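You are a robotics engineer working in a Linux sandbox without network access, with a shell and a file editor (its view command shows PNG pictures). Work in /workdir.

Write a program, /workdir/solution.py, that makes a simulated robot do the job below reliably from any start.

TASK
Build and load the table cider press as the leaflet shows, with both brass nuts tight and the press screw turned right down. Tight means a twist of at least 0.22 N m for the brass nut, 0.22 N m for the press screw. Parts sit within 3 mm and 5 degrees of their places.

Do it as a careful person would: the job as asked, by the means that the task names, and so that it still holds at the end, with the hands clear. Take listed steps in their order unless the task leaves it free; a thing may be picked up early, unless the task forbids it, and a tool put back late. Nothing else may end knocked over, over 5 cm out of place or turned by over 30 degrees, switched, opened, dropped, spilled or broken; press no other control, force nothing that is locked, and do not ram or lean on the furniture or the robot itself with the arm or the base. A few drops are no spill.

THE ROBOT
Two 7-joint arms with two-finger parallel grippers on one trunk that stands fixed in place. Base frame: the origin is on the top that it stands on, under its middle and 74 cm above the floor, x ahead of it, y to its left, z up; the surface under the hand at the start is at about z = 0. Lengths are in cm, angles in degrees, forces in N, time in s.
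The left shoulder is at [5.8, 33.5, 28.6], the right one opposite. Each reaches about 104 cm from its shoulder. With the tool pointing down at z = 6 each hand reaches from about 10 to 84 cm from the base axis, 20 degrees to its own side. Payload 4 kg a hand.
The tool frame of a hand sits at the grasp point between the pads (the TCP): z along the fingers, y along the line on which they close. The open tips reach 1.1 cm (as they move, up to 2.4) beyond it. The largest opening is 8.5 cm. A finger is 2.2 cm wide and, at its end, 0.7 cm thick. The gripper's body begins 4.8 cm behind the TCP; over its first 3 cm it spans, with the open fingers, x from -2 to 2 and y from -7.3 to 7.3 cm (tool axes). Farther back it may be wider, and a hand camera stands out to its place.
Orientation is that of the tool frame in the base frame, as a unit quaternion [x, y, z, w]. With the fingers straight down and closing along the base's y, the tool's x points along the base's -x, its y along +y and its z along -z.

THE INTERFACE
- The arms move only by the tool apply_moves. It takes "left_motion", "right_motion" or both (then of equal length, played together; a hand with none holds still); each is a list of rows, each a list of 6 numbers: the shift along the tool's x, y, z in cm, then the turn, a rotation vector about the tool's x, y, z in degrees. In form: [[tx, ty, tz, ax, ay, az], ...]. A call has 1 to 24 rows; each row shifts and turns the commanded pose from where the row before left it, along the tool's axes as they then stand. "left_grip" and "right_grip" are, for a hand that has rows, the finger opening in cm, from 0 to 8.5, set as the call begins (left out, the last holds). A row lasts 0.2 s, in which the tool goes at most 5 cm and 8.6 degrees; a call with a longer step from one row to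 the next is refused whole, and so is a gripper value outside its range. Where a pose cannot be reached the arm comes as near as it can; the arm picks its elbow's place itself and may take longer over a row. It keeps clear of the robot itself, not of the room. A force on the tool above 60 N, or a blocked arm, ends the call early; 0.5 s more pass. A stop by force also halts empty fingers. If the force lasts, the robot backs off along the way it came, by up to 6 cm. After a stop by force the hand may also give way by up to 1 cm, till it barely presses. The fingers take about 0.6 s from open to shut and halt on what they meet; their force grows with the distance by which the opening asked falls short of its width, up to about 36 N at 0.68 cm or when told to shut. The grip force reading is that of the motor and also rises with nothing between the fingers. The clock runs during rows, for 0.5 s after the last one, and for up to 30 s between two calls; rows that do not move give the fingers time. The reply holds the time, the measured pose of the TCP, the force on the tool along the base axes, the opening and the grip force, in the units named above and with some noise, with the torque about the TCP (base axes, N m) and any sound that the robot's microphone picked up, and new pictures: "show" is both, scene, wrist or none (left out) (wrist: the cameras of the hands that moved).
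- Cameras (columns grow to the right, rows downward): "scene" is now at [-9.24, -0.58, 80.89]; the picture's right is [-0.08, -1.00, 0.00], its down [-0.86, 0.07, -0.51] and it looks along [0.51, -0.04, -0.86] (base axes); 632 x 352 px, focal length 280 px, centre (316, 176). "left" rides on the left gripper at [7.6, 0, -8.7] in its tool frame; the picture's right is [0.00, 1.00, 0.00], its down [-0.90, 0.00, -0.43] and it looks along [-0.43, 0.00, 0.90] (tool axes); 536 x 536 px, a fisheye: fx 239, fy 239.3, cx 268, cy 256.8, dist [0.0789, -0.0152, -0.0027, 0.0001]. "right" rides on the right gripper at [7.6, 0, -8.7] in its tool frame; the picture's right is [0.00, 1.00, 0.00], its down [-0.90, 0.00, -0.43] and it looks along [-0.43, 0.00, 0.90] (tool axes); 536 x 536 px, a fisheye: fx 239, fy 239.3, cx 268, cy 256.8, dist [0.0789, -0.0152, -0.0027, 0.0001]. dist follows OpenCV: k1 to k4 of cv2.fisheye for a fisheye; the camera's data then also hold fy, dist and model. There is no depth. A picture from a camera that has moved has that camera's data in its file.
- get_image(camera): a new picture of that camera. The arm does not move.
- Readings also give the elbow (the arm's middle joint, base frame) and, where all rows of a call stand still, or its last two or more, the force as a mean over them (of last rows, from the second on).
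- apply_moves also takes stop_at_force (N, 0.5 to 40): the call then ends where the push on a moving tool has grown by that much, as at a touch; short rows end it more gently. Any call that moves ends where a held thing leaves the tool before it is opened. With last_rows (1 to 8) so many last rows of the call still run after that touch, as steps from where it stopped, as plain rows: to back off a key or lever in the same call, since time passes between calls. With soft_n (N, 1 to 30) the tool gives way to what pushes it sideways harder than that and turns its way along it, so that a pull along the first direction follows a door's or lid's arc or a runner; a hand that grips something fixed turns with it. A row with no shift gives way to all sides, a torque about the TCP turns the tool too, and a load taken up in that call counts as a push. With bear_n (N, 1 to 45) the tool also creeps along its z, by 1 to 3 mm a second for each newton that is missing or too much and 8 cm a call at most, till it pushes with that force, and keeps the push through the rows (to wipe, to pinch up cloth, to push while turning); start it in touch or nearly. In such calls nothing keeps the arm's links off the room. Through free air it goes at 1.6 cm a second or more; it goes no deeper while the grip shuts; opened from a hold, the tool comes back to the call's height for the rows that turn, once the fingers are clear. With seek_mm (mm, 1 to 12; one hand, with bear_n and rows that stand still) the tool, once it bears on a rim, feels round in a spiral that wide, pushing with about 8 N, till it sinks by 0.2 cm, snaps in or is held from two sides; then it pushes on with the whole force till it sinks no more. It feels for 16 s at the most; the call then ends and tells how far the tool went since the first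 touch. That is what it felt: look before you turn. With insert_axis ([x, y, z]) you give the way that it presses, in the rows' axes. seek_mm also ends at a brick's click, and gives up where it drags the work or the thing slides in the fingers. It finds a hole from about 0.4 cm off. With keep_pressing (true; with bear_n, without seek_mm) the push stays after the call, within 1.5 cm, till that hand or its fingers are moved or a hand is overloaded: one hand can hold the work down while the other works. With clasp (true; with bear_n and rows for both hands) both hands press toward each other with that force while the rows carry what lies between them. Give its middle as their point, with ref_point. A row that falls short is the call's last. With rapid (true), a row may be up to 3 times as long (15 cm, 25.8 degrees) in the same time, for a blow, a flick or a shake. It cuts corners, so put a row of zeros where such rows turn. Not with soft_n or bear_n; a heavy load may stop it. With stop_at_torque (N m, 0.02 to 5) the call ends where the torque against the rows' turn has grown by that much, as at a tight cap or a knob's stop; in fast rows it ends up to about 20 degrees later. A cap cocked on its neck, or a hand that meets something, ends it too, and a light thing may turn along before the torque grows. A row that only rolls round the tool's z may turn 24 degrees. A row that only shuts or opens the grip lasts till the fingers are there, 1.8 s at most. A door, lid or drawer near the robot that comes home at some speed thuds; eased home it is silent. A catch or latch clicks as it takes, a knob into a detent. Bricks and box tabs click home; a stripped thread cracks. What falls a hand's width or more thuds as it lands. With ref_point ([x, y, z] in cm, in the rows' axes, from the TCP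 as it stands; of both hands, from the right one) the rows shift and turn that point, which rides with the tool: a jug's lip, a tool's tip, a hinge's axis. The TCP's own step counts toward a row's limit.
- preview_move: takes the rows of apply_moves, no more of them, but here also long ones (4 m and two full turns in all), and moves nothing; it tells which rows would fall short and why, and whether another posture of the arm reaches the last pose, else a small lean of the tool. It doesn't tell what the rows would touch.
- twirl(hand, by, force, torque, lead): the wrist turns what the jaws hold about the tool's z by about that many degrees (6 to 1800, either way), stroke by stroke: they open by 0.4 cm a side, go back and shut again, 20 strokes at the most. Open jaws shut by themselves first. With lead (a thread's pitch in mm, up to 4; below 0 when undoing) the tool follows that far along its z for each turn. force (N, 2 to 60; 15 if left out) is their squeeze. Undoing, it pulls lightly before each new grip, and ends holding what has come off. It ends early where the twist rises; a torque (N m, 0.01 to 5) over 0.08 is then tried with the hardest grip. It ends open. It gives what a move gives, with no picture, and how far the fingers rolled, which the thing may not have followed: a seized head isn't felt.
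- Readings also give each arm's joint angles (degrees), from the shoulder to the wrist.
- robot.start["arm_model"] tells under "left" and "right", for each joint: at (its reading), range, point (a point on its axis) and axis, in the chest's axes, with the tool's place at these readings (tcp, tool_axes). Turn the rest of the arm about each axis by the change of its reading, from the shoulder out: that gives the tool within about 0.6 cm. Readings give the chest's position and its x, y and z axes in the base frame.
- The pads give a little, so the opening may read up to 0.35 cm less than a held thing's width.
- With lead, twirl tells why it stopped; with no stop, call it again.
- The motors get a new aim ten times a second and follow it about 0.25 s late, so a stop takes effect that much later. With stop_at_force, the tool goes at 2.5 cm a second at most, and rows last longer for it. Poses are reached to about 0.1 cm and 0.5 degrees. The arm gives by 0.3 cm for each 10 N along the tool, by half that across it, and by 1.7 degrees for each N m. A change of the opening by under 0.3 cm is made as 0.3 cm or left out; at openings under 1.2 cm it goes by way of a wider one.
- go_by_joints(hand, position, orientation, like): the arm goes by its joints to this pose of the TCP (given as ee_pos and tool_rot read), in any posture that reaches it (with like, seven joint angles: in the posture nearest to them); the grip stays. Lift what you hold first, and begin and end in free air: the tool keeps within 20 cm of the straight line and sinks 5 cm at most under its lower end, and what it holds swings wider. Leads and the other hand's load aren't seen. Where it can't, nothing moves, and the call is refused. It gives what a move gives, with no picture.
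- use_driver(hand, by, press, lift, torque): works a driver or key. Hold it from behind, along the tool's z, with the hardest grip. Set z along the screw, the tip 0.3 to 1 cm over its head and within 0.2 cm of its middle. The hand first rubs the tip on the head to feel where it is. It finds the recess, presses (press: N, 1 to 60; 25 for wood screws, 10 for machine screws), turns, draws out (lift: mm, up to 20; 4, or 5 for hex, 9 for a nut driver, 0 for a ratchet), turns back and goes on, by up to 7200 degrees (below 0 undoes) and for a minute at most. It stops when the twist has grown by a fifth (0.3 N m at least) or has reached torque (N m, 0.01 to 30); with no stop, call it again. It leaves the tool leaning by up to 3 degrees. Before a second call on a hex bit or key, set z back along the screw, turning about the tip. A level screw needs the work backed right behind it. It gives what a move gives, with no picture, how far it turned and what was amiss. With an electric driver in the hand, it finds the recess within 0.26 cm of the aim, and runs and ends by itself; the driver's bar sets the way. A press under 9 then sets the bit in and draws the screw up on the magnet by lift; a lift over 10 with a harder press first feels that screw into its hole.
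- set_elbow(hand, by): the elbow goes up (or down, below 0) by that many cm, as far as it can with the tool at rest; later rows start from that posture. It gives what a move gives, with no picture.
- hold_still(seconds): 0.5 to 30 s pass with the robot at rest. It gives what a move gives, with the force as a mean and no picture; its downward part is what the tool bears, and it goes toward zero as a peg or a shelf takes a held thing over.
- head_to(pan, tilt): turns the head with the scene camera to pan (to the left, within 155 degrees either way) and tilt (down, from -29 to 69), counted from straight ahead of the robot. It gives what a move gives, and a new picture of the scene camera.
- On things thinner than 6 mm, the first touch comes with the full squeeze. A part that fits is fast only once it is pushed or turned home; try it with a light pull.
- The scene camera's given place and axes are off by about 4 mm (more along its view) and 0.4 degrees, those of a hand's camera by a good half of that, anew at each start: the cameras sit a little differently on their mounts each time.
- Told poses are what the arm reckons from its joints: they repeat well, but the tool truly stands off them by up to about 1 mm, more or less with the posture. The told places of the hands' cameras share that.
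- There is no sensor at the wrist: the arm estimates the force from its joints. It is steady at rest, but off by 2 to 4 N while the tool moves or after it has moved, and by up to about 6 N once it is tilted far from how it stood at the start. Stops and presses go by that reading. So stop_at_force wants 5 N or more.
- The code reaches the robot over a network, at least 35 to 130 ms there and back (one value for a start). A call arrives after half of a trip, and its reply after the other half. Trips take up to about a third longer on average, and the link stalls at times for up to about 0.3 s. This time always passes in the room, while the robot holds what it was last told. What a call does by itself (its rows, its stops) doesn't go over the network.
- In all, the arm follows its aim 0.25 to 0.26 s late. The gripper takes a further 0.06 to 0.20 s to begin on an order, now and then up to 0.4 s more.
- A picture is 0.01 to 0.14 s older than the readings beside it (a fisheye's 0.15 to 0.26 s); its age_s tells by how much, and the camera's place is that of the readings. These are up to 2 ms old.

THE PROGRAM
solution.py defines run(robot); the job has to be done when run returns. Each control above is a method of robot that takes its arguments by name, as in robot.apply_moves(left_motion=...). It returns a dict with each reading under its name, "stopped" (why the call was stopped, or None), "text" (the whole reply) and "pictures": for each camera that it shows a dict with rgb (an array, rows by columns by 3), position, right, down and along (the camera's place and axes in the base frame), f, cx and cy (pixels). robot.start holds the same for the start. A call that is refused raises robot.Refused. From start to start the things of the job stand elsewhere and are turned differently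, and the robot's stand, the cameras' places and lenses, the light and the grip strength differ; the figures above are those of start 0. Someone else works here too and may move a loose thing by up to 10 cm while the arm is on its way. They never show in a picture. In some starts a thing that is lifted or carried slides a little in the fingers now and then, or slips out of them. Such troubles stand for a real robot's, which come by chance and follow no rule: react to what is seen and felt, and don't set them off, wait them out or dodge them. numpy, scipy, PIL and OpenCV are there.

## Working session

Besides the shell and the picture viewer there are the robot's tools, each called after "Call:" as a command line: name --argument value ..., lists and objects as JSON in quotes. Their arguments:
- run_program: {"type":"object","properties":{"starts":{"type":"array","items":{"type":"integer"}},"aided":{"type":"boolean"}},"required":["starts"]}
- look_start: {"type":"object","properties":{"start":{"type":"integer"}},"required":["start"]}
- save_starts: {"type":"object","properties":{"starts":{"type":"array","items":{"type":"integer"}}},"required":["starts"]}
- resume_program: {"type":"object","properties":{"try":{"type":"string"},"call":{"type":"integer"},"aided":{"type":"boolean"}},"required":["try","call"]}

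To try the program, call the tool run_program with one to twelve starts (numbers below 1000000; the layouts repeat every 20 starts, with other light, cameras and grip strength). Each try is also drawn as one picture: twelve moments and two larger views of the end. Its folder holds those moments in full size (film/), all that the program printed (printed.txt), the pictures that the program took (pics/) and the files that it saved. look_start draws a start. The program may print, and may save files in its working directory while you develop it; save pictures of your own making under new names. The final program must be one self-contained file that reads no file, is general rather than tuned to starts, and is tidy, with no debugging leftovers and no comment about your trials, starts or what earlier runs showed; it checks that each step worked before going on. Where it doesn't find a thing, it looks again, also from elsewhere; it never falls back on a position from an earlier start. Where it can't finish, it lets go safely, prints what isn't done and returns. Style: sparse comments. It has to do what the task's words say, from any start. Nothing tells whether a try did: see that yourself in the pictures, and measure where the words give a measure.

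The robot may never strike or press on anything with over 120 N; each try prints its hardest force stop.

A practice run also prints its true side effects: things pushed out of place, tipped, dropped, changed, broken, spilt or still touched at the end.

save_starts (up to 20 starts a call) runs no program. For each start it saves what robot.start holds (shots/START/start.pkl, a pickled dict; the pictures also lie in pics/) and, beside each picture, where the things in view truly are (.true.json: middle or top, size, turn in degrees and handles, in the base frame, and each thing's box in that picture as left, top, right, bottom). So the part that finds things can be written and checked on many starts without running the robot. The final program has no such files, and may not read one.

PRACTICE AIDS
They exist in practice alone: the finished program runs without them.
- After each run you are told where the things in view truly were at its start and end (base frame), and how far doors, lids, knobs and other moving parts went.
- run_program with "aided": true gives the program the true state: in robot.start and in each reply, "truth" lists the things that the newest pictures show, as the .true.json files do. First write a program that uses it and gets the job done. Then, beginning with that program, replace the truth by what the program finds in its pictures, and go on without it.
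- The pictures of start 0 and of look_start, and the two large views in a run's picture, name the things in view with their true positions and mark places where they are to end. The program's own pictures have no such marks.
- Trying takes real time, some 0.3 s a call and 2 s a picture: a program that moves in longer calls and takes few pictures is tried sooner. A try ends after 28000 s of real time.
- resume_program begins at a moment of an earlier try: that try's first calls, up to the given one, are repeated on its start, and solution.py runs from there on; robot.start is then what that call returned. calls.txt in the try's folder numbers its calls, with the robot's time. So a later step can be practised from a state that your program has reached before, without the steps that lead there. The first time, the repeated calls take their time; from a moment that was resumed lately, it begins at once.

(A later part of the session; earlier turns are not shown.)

Call:
run_program --starts '[57,59,60,61,62,63,64,66,67,68,69,70]' --aided true

```text
start 57: the program ran to its end; ended at 1566 s after 541 calls; force stops 0; side effects: none; picture: runs/016_start57/film.png
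truly, at the start (base frame, cm): slotted foot ring middle [56.7, -29.7, 2.3], turned -114.0 degrees; press stave middle [36.3, 29.0, 6.2], turned -40.0 degrees; press stave middle [35.8, 8.2, 6.2], turned -46.0 degrees; press stave middle [14.8, 16.0, 6.2], turned -114.0 degrees; press stave middle [11.4, 23.5, 6.2], turned 144.0 degrees; press stave middle [13.7, 8.2, 6.2], turned -12.0 degrees; press stave middle [41.3, 22.8, 6.2], turned -89.0 degrees; press stave middle [25.6, 10.2, 6.2], turned -97.0 degrees; press stave middle [17.0, 9.9, 6.2], turned -135.0 degrees; press stave middle [9.5, 12.2, 6.2], turned -105.0 degrees; press stave middle [30.2, 33.0, 6.2], turned -145.0 degrees; top hoop middle [86.7, -27.9, 2.0], turned 44.0 degrees; apple pulp bag middle [68.5, -13.3, 5.2], turned 135.0 degrees; pressing plate middle [72.2, -45.0, 3.2], turned 158.0 degrees; cross beam middle [54.8, 3.9, 2.2], turned 135.0 degrees; washer middle [25.1, 33.6, 2.2], turned 135.0 degrees
truly, at the end (base frame, cm): slotted foot ring middle [42.8, -8.0, 4.7], turned -82.0 degrees; press stave middle [43.8, -14.6, 8.6], turned -81.0 degrees; press stave middle [47.4, -12.7, 8.6], turned -46.0 degrees; press stave middle [36.9, -11.0, 8.6], turned -154.0 degrees; press stave middle [48.7, -5.1, 8.6], turned 26.0 degrees; press stave middle [41.8, -1.5, 8.6], turned -82.0 degrees; press stave middle [39.8, -13.9, 8.6], turned -118.0 degrees; press stave middle [45.9, -2.2, 8.6], turned -118.0 degrees; press stave middle [38.2, -3.4, 8.6], turned 134.0 degrees; press stave middle [36.3, -6.9, 8.6], turned 170.0 degrees; press stave middle [49.2, -9.2, 8.6], turned 170.0 degrees; top hoop middle [42.6, -8.0, 13.0], turned 50.0 degrees; apple pulp bag middle [42.8, -8.2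, 8.1], turned 150.0 degrees; pressing plate middle [42.5, -8.1, 12.1], turned -155.0 degrees; cross beam middle [42.8, -8.2, 17.8], turned 135.0 degrees; washer middle [50.5, -15.9, 19.0], turned 82.0 degrees
Trying again: the top hoop slipped out

start 59: the program ran to its end; ended at 2169 s after 805 calls; force stops 0; side effects: none; picture: runs/016_start59/film.png
truly, at the start (base frame, cm): slotted foot ring middle [64.4, -20.5, 2.3], turned 135.0 degrees; press stave middle [13.5, 7.3, 0.5], turned 50.0 degrees; press stave middle [27.2, -5.4, 0.5], turned 3.0 degrees; press stave middle [22.8, 24.3, 6.2], turned 74.0 degrees; press stave middle [17.4, 19.1, 6.2], turned 24.0 degrees; press stave middle [31.6, 27.4, 6.2], turned -124.0 degrees; press stave middle [29.5, 17.3, 6.2], turned -165.0 degrees; press stave middle [29.1, 8.4, 6.2], turned -148.0 degrees; press stave middle [27.1, 31.1, 6.2], turned 172.0 degrees; press stave middle [19.3, 29.2, 6.2], turned -74.0 degrees; press stave middle [34.2, 35.2, 6.2], turned 136.0 degrees; top hoop middle [91.8, -24.6, 2.2], turned -11.0 degrees; apple pulp bag middle [75.5, -6.2, 5.2], turned 135.0 degrees; pressing plate middle [72.7, -35.8, 3.2], turned -35.0 degrees; cross beam middle [55.4, 20.5, 2.2], turned 121.0 degrees; washer middle [32.2, 40.7, 2.2], turned 135.0 degrees
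truly, at the end (base frame, cm): slotted foot ring middle [49.8, -1.2, 4.7], turned 173.0 degrees; press stave middle [51.1, -7.7, 8.6], turned -79.0 degrees; press stave middle [52.7, 4.8, 8.6], turned 65.0 degrees; press stave middle [55.7, 2.0, 8.6], turned 29.0 degrees; press stave middle [43.3, -0.4, 8.6], turned 173.0 degrees; press stave middle [44.1, -4.3, 8.6], turned -151.0 degrees; press stave middle [54.6, -5.7, 8.6], turned 136.0 degrees; press stave middle [45.0, 3.4, 8.6], turned 137.0 degrees; press stave middle [56.4, -2.0, 8.6], turned 172.0 degrees; press stave middle [47.0, -7.1, 8.6], turned -115.0 degrees; press stave middle [48.6, 5.4, 8.6], turned 101.0 degrees; top hoop middle [49.9, -1.2, 13.0], turned 148.0 degrees; apple pulp bag middle [49.9, -1.1, 8.1], turned 150.0 degrees; pressing plate middle [50.0, -1.1, 12.1], turned -1.0 degrees; cross beam middle [49.9, -1.1, 17.8], turned 135.0 degrees; washer middle [42.1, 6.7, 19.0], turned 68.0 degrees
Trying again: a press screw has moved
Trying again: the stave slipped out
Trying again: the stave has shifted in the fingers
Trying again: the stave has shifted in the fingers
Trying again: the stave slipped out
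Trying again: the stave is not where it was
Trying again: the stave is not where it was
Trying again: the stave is not where it was
Trying again: the stave is not where it was
Trying again: the stave is not in its place
Trying again: the jaws miss the brass nut

start 60: the program ran to its end; ended at 1547 s after 496 calls; force stops 0; side effects: none; picture: runs/016_start60/film.png
truly, at the start (base frame, cm): slotted foot ring middle [57.3, -27.6, 2.3], turned 135.0 degrees; press stave middle [20.4, 33.6, 6.2], turned -55.0 degrees; press stave middle [8.8, 23.4, 6.2], turned 12.0 degrees; press stave middle [23.3, 16.3, 6.2], turned -135.0 degrees; press stave middle [13.1, 19.7, 6.2], turned 0.0 degrees; press stave middle [18.7, 15.3, 6.2], turned -129.0 degrees; press stave middle [42.3, 23.6, 6.2], turned -75.0 degrees; press stave middle [28.7, 35.9, 6.2], turned 158.0 degrees; press stave middle [23.9, 22.1, 6.2], turned -118.0 degrees; press stave middle [20.7, 12.4, 6.2], turned 124.0 degrees; press stave middle [12.4, 9.8, 6.2], turned -86.0 degrees; top hoop middle [82.3, -27.8, 2.2], turned -129.0 degrees; apple pulp bag middle [68.5, -13.3, 5.2], turned 135.0 degrees; pressing plate middle [68.0, -43.7, 3.2], turned 86.0 degrees; cross beam middle [54.8, 3.9, 2.2], turned 135.0 degrees; washer middle [25.1, 33.6, 2.2], turned 135.0 degrees
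truly, at the end (base frame, cm): slotted foot ring middle [42.8, -8.0, 4.7], turned 174.0 degrees; press stave middle [40.2, -14.1, 8.6], turned -114.0 degrees; press stave middle [36.2, -7.3, 8.6], turned -6.0 degrees; press stave middle [37.8, -3.7, 8.6], turned 138.0 degrees; press stave middle [49.3, -8.6, 8.6], turned 174.0 degrees; press stave middle [48.4, -4.6, 8.6], turned -150.0 degrees; press stave middle [41.3, -1.6, 8.6], turned -77.0 degrees; press stave middle [44.2, -14.5, 8.6], turned 103.0 degrees; press stave middle [37.1, -11.4, 8.6], turned -150.0 degrees; press stave middle [47.7, -12.4, 8.6], turned 139.0 degrees; press stave middle [45.4, -2.0, 8.6], turned -114.0 degrees; top hoop middle [42.8, -8.0, 13.0], turned -93.0 degrees; apple pulp bag middle [42.7, -8.2, 8.1], turned 150.0 degrees; pressing plate middle [42.7, -8.1, 12.1], turned 137.0 degrees; cross beam middle [42.8, -8.2, 17.8], turned 135.0 degrees; washer middle [50.5, -15.9, 19.0], turned 83.0 degrees

start 61: the program ran to its end; ended at 1613 s after 566 calls; force stops 0; side effects: none; picture: runs/016_start61/film.png
truly, at the start (base frame, cm): slotted foot ring middle [62.5, -27.3, 2.3], turned -46.0 degrees; press stave middle [43.8, 28.7, 6.2], turned 37.0 degrees; press stave middle [39.7, 40.5, 6.2], turned -54.0 degrees; press stave middle [26.7, 18.6, 6.2], turned -25.0 degrees; press stave middle [26.8, 27.0, 6.2], turned -135.0 degrees; press stave middle [32.7, 29.6, 6.2], turned 129.0 degrees; press stave middle [39.3, 18.9, 6.2], turned -58.0 degrees; press stave middle [48.1, 29.1, 6.2], turned -73.0 degrees; press stave middle [19.3, 29.2, 6.2], turned -110.0 degrees; press stave middle [21.7, 23.7, 6.2], turned -25.0 degrees; press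 stave middle [25.8, 24.8, 6.2], turned 44.0 degrees; top hoop middle [89.3, -17.4, 2.2], turned -134.0 degrees; apple pulp bag middle [76.9, -4.6, 5.2], turned 33.0 degrees; pressing plate middle [77.2, -36.0, 3.2], turned -26.0 degrees; cross beam middle [61.9, 11.0, 2.2], turned 135.0 degrees; washer middle [32.2, 40.7, 2.2], turned 135.0 degrees
truly, at the end (base frame, cm): slotted foot ring middle [49.9, -1.0, 4.7], turned -9.0 degrees; press stave middle [43.4, 0.0, 8.6], turned -8.0 degrees; press stave middle [54.6, -5.7, 8.6], turned -44.0 degrees; press stave middle [55.8, 2.0, 8.6], turned -153.0 degrees; press stave middle [51.0, -7.5, 8.6], turned 99.0 degrees; press stave middle [47.0, -6.9, 8.6], turned -117.0 degrees; press stave middle [52.9, 4.8, 8.6], turned -117.0 degrees; press stave middle [44.1, -4.0, 8.6], turned -153.0 degrees; press stave middle [48.9, 5.5, 8.6], turned -81.0 degrees; press stave middle [45.3, 3.6, 8.6], turned -45.0 degrees; top hoop middle [49.7, -1.1, 13.0], turned -114.0 degrees; apple pulp bag middle [49.8, -1.0, 8.1], turned 47.0 degrees; pressing plate middle [49.7, -1.1, 12.1], turned 7.0 degrees; cross beam middle [49.9, -1.1, 17.8], turned 135.0 degrees; washer middle [42.0, 6.7, 19.0], turned 53.0 degrees; washer middle [57.6, -8.9, 19.0], turned -155.0 degrees
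Trying again: the stave slipped out
Trying again: the stave slipped out
Trying again: the press screw slipped out

start 62: the program ran to its end; ended at 1640 s after 554 calls; force stops 0; side effects: none; picture: runs/016_start62/film.png
truly, at the start (base frame, cm): slotted foot ring middle [57.3, -27.6, 2.3], turned 135.0 degrees; press stave middle [33.0, 31.9, 6.2], turned 139.0 degrees; press stave middle [38.3, 9.7, 6.2], turned 60.0 degrees; press stave middle [11.6, 21.2, 6.2], turned 25.0 degrees; press stave middle [14.5, 22.3, 6.2], turned -133.0 degrees; press stave middle [19.5, 12.0, 6.2], turned -130.0 degrees; press stave middle [23.0, 9.6, 6.2], turned -67.0 degrees; press stave middle [32.5, 18.3, 6.2], turned 45.0 degrees; press stave middle [16.7, 27.6, 6.2], turned -67.0 degrees; press stave middle [13.4, 13.5, 6.2], turned -135.0 degrees; press stave middle [23.8, 25.5, 6.2], turned -110.0 degrees; top hoop middle [85.2, -25.6, 2.1], turned -180.0 degrees; apple pulp bag middle [68.5, -13.3, 5.2], turned 135.0 degrees; pressing plate middle [71.2, -45.2, 3.2], turned 0.0 degrees; cross beam middle [54.8, 3.9, 2.2], turned 135.0 degrees; washer middle [25.1, 33.6, 2.2], turned 135.0 degrees
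truly, at the end (base frame, cm): slotted foot ring middle [42.7, -8.0, 4.7], turned 171.0 degrees; press stave middle [43.8, -14.6, 8.6], turned 99.0 degrees; press stave middle [48.6, -5.1, 8.6], turned 27.0 degrees; press stave middle [36.2, -6.9, 8.6], turned -9.0 degrees; press stave middle [39.7, -13.9, 8.6], turned -117.0 degrees; press stave middle [45.8, -2.1, 8.6], turned -117.0 degrees; press stave middle [47.4, -12.7, 8.6], turned -45.0 degrees; press stave middle [36.8, -11.0, 8.6], turned 27.0 degrees; press stave middle [41.8, -1.5, 8.6], turned -81.0 degrees; press stave middle [49.3, -9.1, 8.6], turned 171.0 degrees; press stave middle [38.1, -3.3, 8.6], turned 135.0 degrees; top hoop middle [42.8, -8.0, 13.0], turned -82.0 degrees; apple pulp bag middle [42.9, -8.1, 8.1], turned 136.0 degrees; pressing plate middle [42.9, -8.0, 12.1], turned 47.0 degrees; cross beam middle [42.8, -8.0, 17.8], turned 135.0 degrees; washer middle [50.6, -15.9, 19.0], turned 72.0 degrees
Trying again: the stave slipped out
Trying again: the top hoop is not in its place

start 63: the program ran to its end; ended at 1597 s after 512 calls; force stops 0; side effects: none; picture: runs/016_start63/film.png
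truly, at the start (base frame, cm): slotted foot ring middle [57.3, -27.6, 2.3], turned 135.0 degrees; press stave middle [10.4, 8.8, 6.2], turned -40.0 degrees; press stave middle [29.4, 34.7, 6.2], turned 35.0 degrees; press stave middle [13.9, 18.8, 6.2], turned 147.0 degrees; press stave middle [17.2, 17.5, 6.2], turned 100.0 degrees; press stave middle [19.4, 24.8, 6.2], turned 124.0 degrees; press stave middle [33.0, 21.2, 6.2], turned -41.0 degrees; press stave middle [46.8, 19.4, 6.2], turned 11.0 degrees; press stave middle [22.2, 21.7, 6.2], turned -44.0 degrees; press stave middle [9.9, 13.0, 6.2], turned -127.0 degrees; press stave middle [11.8, 21.7, 6.2], turned -55.0 degrees; top hoop middle [79.2, -26.1, 2.2], turned 135.0 degrees; apple pulp bag middle [68.5, -13.3, 5.2], turned 135.0 degrees; pressing plate middle [71.2, -43.4, 3.2], turned 57.0 degrees; cross beam middle [54.8, 3.9, 2.2], turned 135.0 degrees; washer middle [25.1, 33.6, 2.2], turned 135.0 degrees
truly, at the end (base frame, cm): slotted foot ring middle [42.8, -8.1, 4.7], turned 168.0 degrees; press stave middle [36.3, -6.8, 8.6], turned -12.0 degrees; press stave middle [48.8, -5.4, 8.6], turned 24.0 degrees; press stave middle [43.5, -14.7, 8.6], turned 96.0 degrees; press stave middle [46.0, -2.4, 8.6], turned 60.0 degrees; press stave middle [42.1, -1.6, 8.6], turned 96.0 degrees; press stave middle [47.2, -13.0, 8.6], turned -48.0 degrees; press stave middle [36.7, -10.8, 8.6], turned 24.0 degrees; press stave middle [38.3, -3.3, 8.6], turned 132.0 degrees; press stave middle [49.2, -9.5, 8.6], turned 168.0 degrees; press stave middle [39.5, -13.9, 8.6], turned -120.0 degrees; top hoop middle [42.8, -8.1, 13.0], turned -178.0 degrees; apple pulp bag middle [42.9, -8.3, 8.1],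 turned 150.0 degrees; pressing plate middle [42.7, -8.2, 12.1], turned 105.0 degrees; cross beam middle [42.9, -8.2, 17.8], turned 136.0 degrees; washer middle [50.7, -15.9, 19.0], turned 82.0 degrees

start 64: the program ran to its end; ended at 1731 s after 579 calls; force stops 0; side effects: none; picture: runs/016_start64/film.png
truly, at the start (base frame, cm): slotted foot ring middle [57.3, -27.6, 2.3], turned 135.0 degrees; press stave middle [37.2, 24.2, 6.2], turned -136.0 degrees; press stave middle [7.8, 11.2, 6.2], turned 174.0 degrees; press stave middle [14.4, 7.3, 6.2], turned -150.0 degrees; press stave middle [25.9, 21.2, 6.2], turned 3.0 degrees; press stave middle [16.8, 15.0, 6.2], turned -36.0 degrees; press stave middle [15.2, -6.3, 0.5], turned -47.0 degrees; press stave middle [31.1, 34.2, 6.2], turned -133.0 degrees; press stave middle [17.0, 9.9, 6.2], turned -135.0 degrees; press stave middle [12.9, 22.1, 6.2], turned 24.0 degrees; press stave middle [9.8, 17.1, 6.2], turned -135.0 degrees; top hoop middle [82.3, -28.3, 2.2], turned 134.0 degrees; apple pulp bag middle [69.2, -12.1, 5.2], turned -40.0 degrees; pressing plate middle [71.3, -47.6, 3.0], turned 13.0 degrees; cross beam middle [54.8, 3.9, 2.2], turned 135.0 degrees; washer middle [25.1, 33.6, 2.2], turned 135.0 degrees
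truly, at the end (base frame, cm): slotted foot ring middle [42.7, -8.2, 4.7], turned 170.0 degrees; press stave middle [36.8, -11.1, 8.6], turned -154.0 degrees; press stave middle [43.7, -14.7, 8.6], turned 98.0 degrees; press stave middle [39.6, -14.1, 8.6], turned -118.0 degrees; press stave middle [47.3, -12.9, 8.6], turned -46.0 degrees; press stave middle [41.8, -1.6, 8.6], turned -82.0 degrees; press stave middle [45.8, -2.3, 8.6], turned 62.0 degrees; press stave middle [36.2, -7.1, 8.6], turned 170.0 degrees; press stave middle [38.1, -3.4, 8.6], turned 134.0 degrees; press stave middle [49.2, -9.3, 8.6], turned 170.0 degrees; press stave middle [48.6, -5.2, 8.6], turned -154.0 degrees; top hoop middle [42.6, -8.2, 13.0], turned 166.0 degrees; apple pulp bag middle [42.7, -8.2, 8.1], turned -10.0 degrees; pressing plate middle [42.6, -8.2, 12.1], turned 75.0 degrees; cross beam middle [42.8, -8.2, 17.8], turned 135.0 degrees; washer middle [50.5, -15.9, 19.0], turned 83.0 degrees
Trying again: the press screw is hard to get at

start 66: the program ran to its end; ended at 1555 s after 806 calls; force stops 0; side effects: none; picture: runs/016_start66/film.png
truly, at the start (base frame, cm): slotted foot ring middle [57.3, -27.6, 2.3], turned 135.0 degrees; press stave middle [27.2, 7.2, 6.2], turned 163.0 degrees; press stave middle [19.7, 1.5, 6.2], turned -70.0 degrees; press stave middle [14.3, 19.0, 6.2], turned 90.0 degrees; press stave middle [12.6, 23.2, 6.2], turned 31.0 degrees; press stave middle [7.0, 14.6, 6.2], turned 33.0 degrees; press stave middle [43.8, 20.3, 6.2], turned 110.0 degrees; press stave middle [25.5, -1.2, 6.2], turned 98.0 degrees; press stave middle [19.0, 14.6, 6.2], turned 6.0 degrees; press stave middle [17.0, 26.9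, 6.2], turned 4.0 degrees; press stave middle [32.2, 29.1, 6.2], turned -99.0 degrees; top hoop middle [79.2, -26.1, 2.2], turned 135.0 degrees; apple pulp bag middle [68.5, -13.3, 5.2], turned 135.0 degrees; pressing plate middle [66.4, -46.4, 3.2], turned -105.0 degrees; cross beam middle [54.8, 3.9, 2.2], turned 135.0 degrees; washer middle [25.1, 33.6, 2.2], turned 135.0 degrees
truly, at the end (base frame, cm): slotted foot ring middle [42.7, -8.0, 4.7], turned 170.0 degrees; press stave middle [47.4, -12.7, 8.6], turned 135.0 degrees; press stave middle [39.7, -13.9, 8.6], turned -118.0 degrees; press stave middle [41.7, -1.5, 8.6], turned 98.0 degrees; press stave middle [36.3, -6.9, 8.6], turned -10.0 degrees; press stave middle [38.2, -3.3, 8.6], turned -45.0 degrees; press stave middle [48.6, -5.1, 8.6], turned 26.0 degrees; press stave middle [43.7, -14.5, 8.6], turned -81.0 degrees; press stave middle [36.8, -11.0, 8.6], turned -154.0 degrees; top hoop middle [42.9, -8.1, 13.0], turned 151.0 degrees; apple pulp bag middle [42.7, -8.1, 8.1], turned 165.0 degrees; pressing plate middle [42.9, -8.1, 12.1], turned -58.0 degrees; cross beam middle [42.7, -8.1, 17.8], turned 135.0 degrees; washer middle [50.6, -15.9, 19.0], turned 83.0 degrees; washer middle [35.0, -0.4, 19.0], turned 113.0 degrees; brass nut middle [42.7, 26.5, 1.5], turned 129.0 degrees
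Trying again: a brass nut is not to be found
Trying again: a brass nut is not to be found
Trying again: a brass nut is not to be found
Trying again: a brass nut is not to be found
Trying again: a brass nut is not to be found
Trying again: a brass nut is not to be found
Trying again: a brass nut is not to be found
Trying again: a brass nut is not to be found
Trying again: the brass nut is not where it was
Stopping: a brass nut is not to be found
Not done: brass nut, 1 of 2 in place
Not done: press screw, 0 of 1 in place

start 67: the program ran to its end; ended at 2134 s after 863 calls; force stops 0; side effects: none; picture: runs/016_start67/film.png
truly, at the start (base frame, cm): slotted foot ring middle [57.3, -27.6, 2.3], turned 135.0 degrees; press stave middle [18.2, 32.0, 6.2], turned -15.0 degrees; press stave middle [28.1, 2.6, 6.2], turned 47.0 degrees; press stave middle [9.1, 14.1, 6.2], turned 54.0 degrees; press stave middle [15.5, 17.6, 6.2], turned -149.0 degrees; press stave middle [22.3, 23.3, 6.2], turned -15.0 degrees; press stave middle [18.2, -11.6, 0.5], turned -29.0 degrees; press stave middle [31.2, 19.3, 6.2], turned 39.0 degrees; press stave middle [20.6, 12.9, 6.2], turned 37.0 degrees; press stave middle [18.3, 25.3, 6.2], turned -140.0 degrees; press stave middle [27.7, 26.7, 6.2], turned 110.0 degrees; top hoop middle [86.1, -27.2, 2.0], turned -31.0 degrees; apple pulp bag middle [68.5, -13.3, 5.2], turned 135.0 degrees; pressing plate middle [73.3, -45.7, 3.0], turned -73.0 degrees; cross beam middle [54.8, 3.9, 2.2], turned 135.0 degrees; washer middle [25.1, 33.6, 2.2], turned 135.0 degrees
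truly, at the end (base frame, cm): slotted foot ring middle [42.8, -8.2, 4.7], turned 135.0 degrees; press stave middle [43.8, -14.7, 8.6], turned 99.0 degrees; press stave middle [36.9, -11.2, 8.6], turned 27.0 degrees; press stave middle [41.7, -1.6, 8.6], turned 99.0 degrees; press stave middle [36.3, -7.1, 8.6], turned 171.0 degrees; press stave middle [38.2, -3.5, 8.6], turned -45.0 degrees; press stave middle [39.8, -14.1, 8.6], turned -116.0 degrees; press stave middle [48.7, -5.2, 8.6], turned 27.0 degrees; press stave middle [49.3, -9.2, 8.6], turned -9.0 degrees; press stave middle [45.8, -2.3, 8.6], turned -117.0 degrees; press stave middle [47.5, -12.8, 8.6], turned 135.0 degrees; top hoop middle [42.9, -8.2, 13.0], turned -27.0 degrees; apple pulp bag middle [42.7, -8.2, 8.1], turned 165.0 degrees; pressing plate middle [42.8, -8.2, 12.1], turned -14.0 degrees; cross beam middle [42.9, -8.2, 17.8], turned 135.0 degrees; washer middle [50.6, -15.9, 19.0], turned 82.0 degrees
Trying again: the stave cannot be held in a way that fits
Trying again: the stave cannot be held in a way that fits
Trying again: the stave cannot be held in a way that fits
Trying again: the stave cannot be held in a way that fits
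Trying again: the stave cannot be held in a way that fits
Trying again: the top hoop is not in its place
Trying again: the fingers do not get down to the brass nut

start 68: the program ran to its end; ended at 1517 s after 514 calls; force stops 0; side effects: none; picture: runs/016_start68/film.png
truly, at the start (base frame, cm): slotted foot ring middle [57.3, -27.6, 2.3], turned 135.0 degrees; press stave middle [21.3, -0.9, 6.2], turned -168.0 degrees; press stave middle [32.3, 4.3, 6.2], turned -9.0 degrees; press stave middle [33.6, 28.5, 6.2], turned 3.0 degrees; press stave middle [16.8, 26.6, 6.2], turned -155.0 degrees; press stave middle [22.7, 23.8, 6.2], turned -25.0 degrees; press stave middle [42.6, 21.6, 6.2], turned 174.0 degrees; press stave middle [28.9, -10.7, 6.2], turned 18.0 degrees; press stave middle [19.3, 11.7, 6.2], turned 0.0 degrees; press stave middle [16.1, 17.4, 6.2], turned -2.0 degrees; press stave middle [14.1, 21.8, 6.2], turned -120.0 degrees; top hoop middle [83.2, -31.2, 2.2], turned -142.0 degrees; apple pulp bag middle [68.7, -14.2, 5.2], turned 108.0 degrees; pressing plate middle [67.5, -41.9, 3.2], turned 157.0 degrees; cross beam middle [58.6, 6.9, 2.2], turned -43.0 degrees; washer middle [25.1, 33.6, 2.2], turned 135.0 degrees
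truly, at the end (base frame, cm): slotted foot ring middle [42.8, -8.0, 4.7], turned 170.0 degrees; press stave middle [38.2, -3.3, 8.6], turned 134.0 degrees; press stave middle [45.9, -2.1, 8.6], turned -118.0 degrees; press stave middle [36.3, -6.9, 8.6], turned -10.0 degrees; press stave middle [43.8, -14.5, 8.6], turned -82.0 degrees; press stave middle [41.9, -1.5, 8.6], turned -82.0 degrees; press stave middle [48.7, -5.2, 8.6], turned -154.0 degrees; press stave middle [36.9, -11.0, 8.6], turned 26.0 degrees; press stave middle [47.4, -12.8, 8.6], turned -46.0 degrees; press stave middle [49.3, -9.2, 8.6], turned -10.0 degrees; press stave middle [39.7, -13.9, 8.6], turned -118.0 degrees; top hoop middle [42.8, -7.9, 13.0], turned -107.0 degrees; apple pulp bag middle [42.8, -8.1, 8.1], turned 137.0 degrees; pressing plate middle [42.8, -7.9, 12.1], turned -155.0 degrees; cross beam middle [42.8, -8.2, 17.8], turned -45.0 degrees; washer middle [50.6, -15.9, 19.0], turned 81.0 degrees

start 69: the program ran to its end; ended at 1306 s after 654 calls; force stops 0; side effects: press screw on the floor; picture: runs/016_start69/film.png
truly, at the start (base frame, cm): slotted foot ring middle [54.4, -34.1, 2.3], turned 47.0 degrees; press stave middle [35.9, -17.8, 6.2], turned 30.0 degrees; press stave middle [25.7, -3.5, 6.2], turned -16.0 degrees; press stave middle [18.1, 27.3, 6.2], turned 58.0 degrees; press stave middle [12.9, 18.7, 6.2], turned -108.0 degrees; press stave middle [34.6, 28.7, 6.2], turned 6.0 degrees; press stave middle [10.3, 2.0, 1.1], turned 45.0 degrees; press stave middle [13.9, 37.8, 0.5], turned -173.0 degrees; press stave middle [25.2, 22.9, 6.2], turned 80.0 degrees; press stave middle [20.7, 12.4, 6.2], turned 95.0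 degrees; press stave middle [5.2, 16.4, 6.2], turned -138.0 degrees; top hoop middle [84.6, -32.1, 2.2], turned -112.0 degrees; apple pulp bag middle [71.8, -10.8, 5.2], turned 108.0 degrees; pressing plate middle [67.1, -44.5, 3.2], turned 134.0 degrees; cross beam middle [54.8, 3.9, 2.2], turned 135.0 degrees; washer middle [25.1, 33.6, 2.2], turned 135.0 degrees
truly, at the end (base frame, cm): slotted foot ring middle [42.9, -8.1, 4.7], turned 100.0 degrees; press stave middle [37.1, -11.2, 8.6], turned 28.0 degrees; press stave middle [47.6, -12.7, 8.6], turned -44.0 degrees; press stave middle [41.7, -1.6, 8.6], turned 100.0 degrees; press stave middle [36.3, -7.1, 8.6], turned 172.0 degrees; press stave middle [48.7, -5.0, 8.6], turned 28.0 degrees; press stave middle [10.3, 2.0, 1.1], turned 45.0 degrees; press stave middle [40.0, -14.0, 8.6], turned 64.0 degrees; press stave middle [45.8, -2.1, 8.6], turned 64.0 degrees; press stave middle [38.2, -3.5, 8.6], turned -44.0 degrees; press stave middle [49.4, -9.0, 8.6], turned -8.0 degrees; top hoop middle [84.6, -32.1, 2.2], turned -112.0 degrees; apple pulp bag middle [71.8, -10.8, 5.2], turned 108.0 degrees; pressing plate middle [67.1, -44.4, 3.2], turned 134.0 degrees; cross beam middle [54.8, 3.9, 2.2], turned 135.0 degrees; washer middle [25.1, 33.6, 2.2], turned 135.0 degrees
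Trying again: a press screw has moved
Trying again: the hand falls short of a pose
Trying again: no way to take the stave
Trying again: no way to take the stave
Trying again: no way to take the stave
Trying again: no way to take the stave
Trying again: no way to take the stave
Trying again: no way to take the stave
Trying again: no way to take the stave
Trying again: no way to take the stave
Trying again: no way to take the stave
Stopping: no way to take the stave
Not done: stave, 9 of 10 in place
Not done: top hoop, 0 of 1 in place
Not done: pulp bag, 0 of 1 in place
Not done: pressing plate, 0 of 1 in place
Not done: beam, 0 of 1 in place
Not done: washer, 0 of 2 in place
Not done: brass nut, 0 of 2 in place
Not done: press screw, 0 of 1 in place

start 70: the program ran to its end; ended at 1588 s after 524 calls; force stops 0; side effects: none; picture: runs/016_start70/film.png
truly, at the start (base frame, cm): slotted foot ring middle [64.4, -20.5, 2.3], turned 135.0 degrees; press stave middle [21.9, 36.8, 6.2], turned 61.0 degrees; press stave middle [17.9, 32.9, 6.2], turned -30.0 degrees; press stave middle [26.2, 23.0, 6.2], turned 0.0 degrees; press stave middle [31.9, 28.4, 6.2], turned 158.0 degrees; press stave middle [19.4, 26.0, 6.2], turned -103.0 degrees; press stave middle [35.0, -12.9, 0.5], turned -150.0 degrees; press stave middle [40.7, 10.6, 6.2], turned 124.0 degrees; press stave middle [29.4, 31.3, 6.2], turned -75.0 degrees; press stave middle [20.4, 20.6, 6.2], turned -135.0 degrees; press stave middle [17.8, 18.1, 6.2], turned -3.0 degrees; top hoop middle [94.5, -23.5, 2.0], turned 77.0 degrees; apple pulp bag middle [75.5, -6.2, 5.2], turned 135.0 degrees; pressing plate middle [75.0, -35.9, 3.2], turned -14.0 degrees; cross beam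 middle [61.9, 11.0, 2.2], turned 135.0 degrees; washer middle [32.2, 40.7, 2.2], turned 135.0 degrees
truly, at the end (base frame, cm): slotted foot ring middle [49.8, -0.9, 4.7], turned 170.0 degrees; press stave middle [43.9, -3.9, 8.6], turned 27.0 degrees; press stave middle [43.3, 0.2, 8.6], turned 171.0 degrees; press stave middle [54.4, -5.6, 8.6], turned -46.0 degrees; press stave middle [48.8, 5.6, 8.6], turned 98.0 degrees; press stave middle [55.7, 2.0, 8.6], turned -153.0 degrees; press stave middle [52.9, 4.9, 8.6], turned 63.0 degrees; press stave middle [50.8, -7.4, 8.6], turned -82.0 degrees; press stave middle [46.8, -6.8, 8.6], turned -118.0 degrees; press stave middle [45.2, 3.8, 8.6], turned 134.0 degrees; top hoop middle [49.6, -0.8, 13.0], turned 54.0 degrees; apple pulp bag middle [49.9, -1.1, 8.1], turned 149.0 degrees; pressing plate middle [49.6, -0.8, 12.1], turned 23.0 degrees; cross beam middle [49.9, -1.1, 17.8], turned 135.0 degrees; washer middle [42.1, 6.7, 19.0], turned 75.0 degrees; washer middle [57.5, -8.8, 19.0], turned -158.0 degrees
Trying again: the brass nut slipped out
```

```bash
cd /workdir; for k in 57 59 60 61 62 63 64 67 68 70; do echo == $k; grep -E "^\[[0-9 ]+\] tight|END" runs/016_start$k/log.txt | cut -c1-120; grep -c twirl runs/016_start$k/log.txt; done
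```

```text
== 57
[484 1068] tight [ 50.62 -15.9   19.19  -0.    -0.   -70.33] [('s nut', 0.77), ('base', 0.62), ('s nut', 0.71), ('base',
[502 1305] tight [35.   -0.38 19.17 -0.    0.   16.15] [('s nut', 0.76), ('base', 0.65), ('s nut', 0.62), ('base', 0.6)]
[539 1562] tight [42.85 -8.21 14.12 -0.    0.    0.63] [('screw', 0.79), ('base', 0.68), ('screw', 0.78), ('base', 0.65)
[541 1566] END real 3149.12 pics 143
14
== 59
[739 1638] tight [ 42.06   6.65  19.23  -0.     0.   -41.5 ] [('s nut', 0.78), ('base', 0.62), ('s nut', 0.7), ('base', 
[758 1879] tight [57.58 -8.69 19.17  0.    0.   67.67] [('s nut', 0.69), ('base', 0.63), ('s nut', 0.7), ('base', 0.58)]
[804 2164] tight [49.91 -1.21 14.12  0.    0.   75.82] [('screw', 0.58), ('base', 0.68), ('screw', 0.71), ('base', 0.66)
[805 2169] END real 4366.3 pics 220
14
== 60
[439 1038] tight [ 50.55 -15.9   19.24   0.    -0.   -11.49] [('s nut', 0.76), ('base', 0.63), ('s nut', 0.71), ('base',
[457 1281] tight [35.01 -0.37 19.27  0.   -0.    3.18] [('s nut', 0.72), ('base', 0.67), ('s nut', 0.67), ('base', 0.63)
[495 1544] tight [42.82 -8.21 14.15  0.    0.    0.92] [('screw', 0.67), ('base', 0.68), ('screw', 0.74), ('base', 0.63)
[496 1547] END real 3196.32 pics 129
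15
== 61
[492 1091] tight [42.01  6.76 19.16 -0.    0.   48.31] [('s nut', 0.76), ('base', 0.61), ('s nut', 0.68), ('base', 0.65)
[511 1329] tight [57.66 -8.85 19.22 -0.    0.    5.46] [('s nut', 0.75), ('base', 0.6), ('s nut', 0.73), ('base', 0.61)]
[565 1608] tight [ 49.83  -1.12  14.11  -0.    -0.   -12.98] [('screw', 0.65), ('base', 0.69), ('screw', 0.75), ('base',
[566 1613] END real 3331.37 pics 150
14
== 62
[485 1112] tight [34.93 -0.24 19.24  0.    0.   48.54] [('s nut', 0.74), ('base', 0.71), ('s nut', 0.69), ('base', 0.66)
[503 1347] tight [ 50.64 -15.74  19.24   0.     0.     5.72] [('s nut', 0.8), ('base', 0.62), ('s nut', 0.73), ('base', 
[552 1635] tight [42.76 -7.85 14.14  0.    0.   30.57] [('screw', 0.76), ('base', 0.7), ('screw', 0.76), ('base', 0.71)]
[554 1640] END real 3262.98 pics 145
14
== 63
[453 1076] tight [ 34.99  -0.46  19.23  -0.     0.   -25.64] [('s nut', 0.67), ('base', 0.65), ('s nut', 0.6), ('base', 
[472 1316] tight [ 50.63 -15.98  19.23  -0.     0.    -5.17] [('s nut', 0.71), ('base', 0.59), ('s nut', 0.68), ('base',
[511 1594] tight [ 42.86  -8.24  14.16   0.     0.   148.68] [('screw', 0.68), ('base', 0.64), ('screw', 0.77), ('base',
[512 1597] END real 3313.69 pics 130
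15
== 64
[475 1124] tight [ 50.54 -15.94  19.15  -0.     0.    -0.31] [('s nut', 0.67), ('base', 0.67), ('s nut', 0.69), ('base',
[493 1363] tight [ 35.    -0.37  19.19  -0.    -0.   -61.28] [('s nut', 0.69), ('base', 0.7), ('s nut', 0.62), ('base', 
[578 1727] tight [ 42.77  -8.17  14.09  -0.     0.   115.34] [('screw', 0.61), ('base', 0.66), ('screw', 0.76), ('base',
[579 1731] END real 3511.61 pics 146
14
== 67
[806 1632] tight [ 35.09  -0.4   19.2   -0.    -0.   -40.23] [('s nut', 0.7), ('base', 0.63), ('s nut', 0.54), ('base', 
[824 1868] tight [ 50.67 -16.    19.22  -0.     0.    50.86] [('s nut', 0.7), ('base', 0.71), ('s nut', 0.72), ('base', 
[862 2130] tight [42.96 -8.25 14.1  -0.    0.    0.26] [('screw', 0.77), ('base', 0.69), ('screw', 0.77), ('base', 0.66)
[863 2134] END real 4108.53 pics 226
15
== 68
[456 1009] tight [ 50.58 -15.89  19.19   0.    -0.    39.88] [('s nut', 0.75), ('base', 0.63), ('s nut', 0.7), ('base', 
[474 1248] tight [35.04 -0.39 19.28  0.   -0.   25.57] [('s nut', 0.72), ('base', 0.68), ('s nut', 0.67), ('base', 0.67)
[513 1513] tight [ 42.84  -8.16  14.15  -0.    -0.   151.43] [('screw', 0.74), ('base', 0.64), ('screw', 0.77), ('base',
[514 1517] END real 3138.66 pics 132
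15
== 70
[462 1079] tight [42.06  6.87 19.25 -0.   -0.   -9.96] [('s nut', 0.77), ('base', 0.65), ('s nut', 0.73), ('base', 0.65)
[482 1320] tight [ 57.64  -8.83  19.23  -0.     0.   124.87] [('s nut', 0.75), ('base', 0.59), ('s nut', 0.7), ('base', 
[523 1584] tight [49.91 -1.14 14.15 -0.    0.   59.3 ] [('screw', 0.7), ('base', 0.62), ('screw', 0.71), ('base', 0.63)]
[524 1588] END real 3231.51 pics 135
14
```

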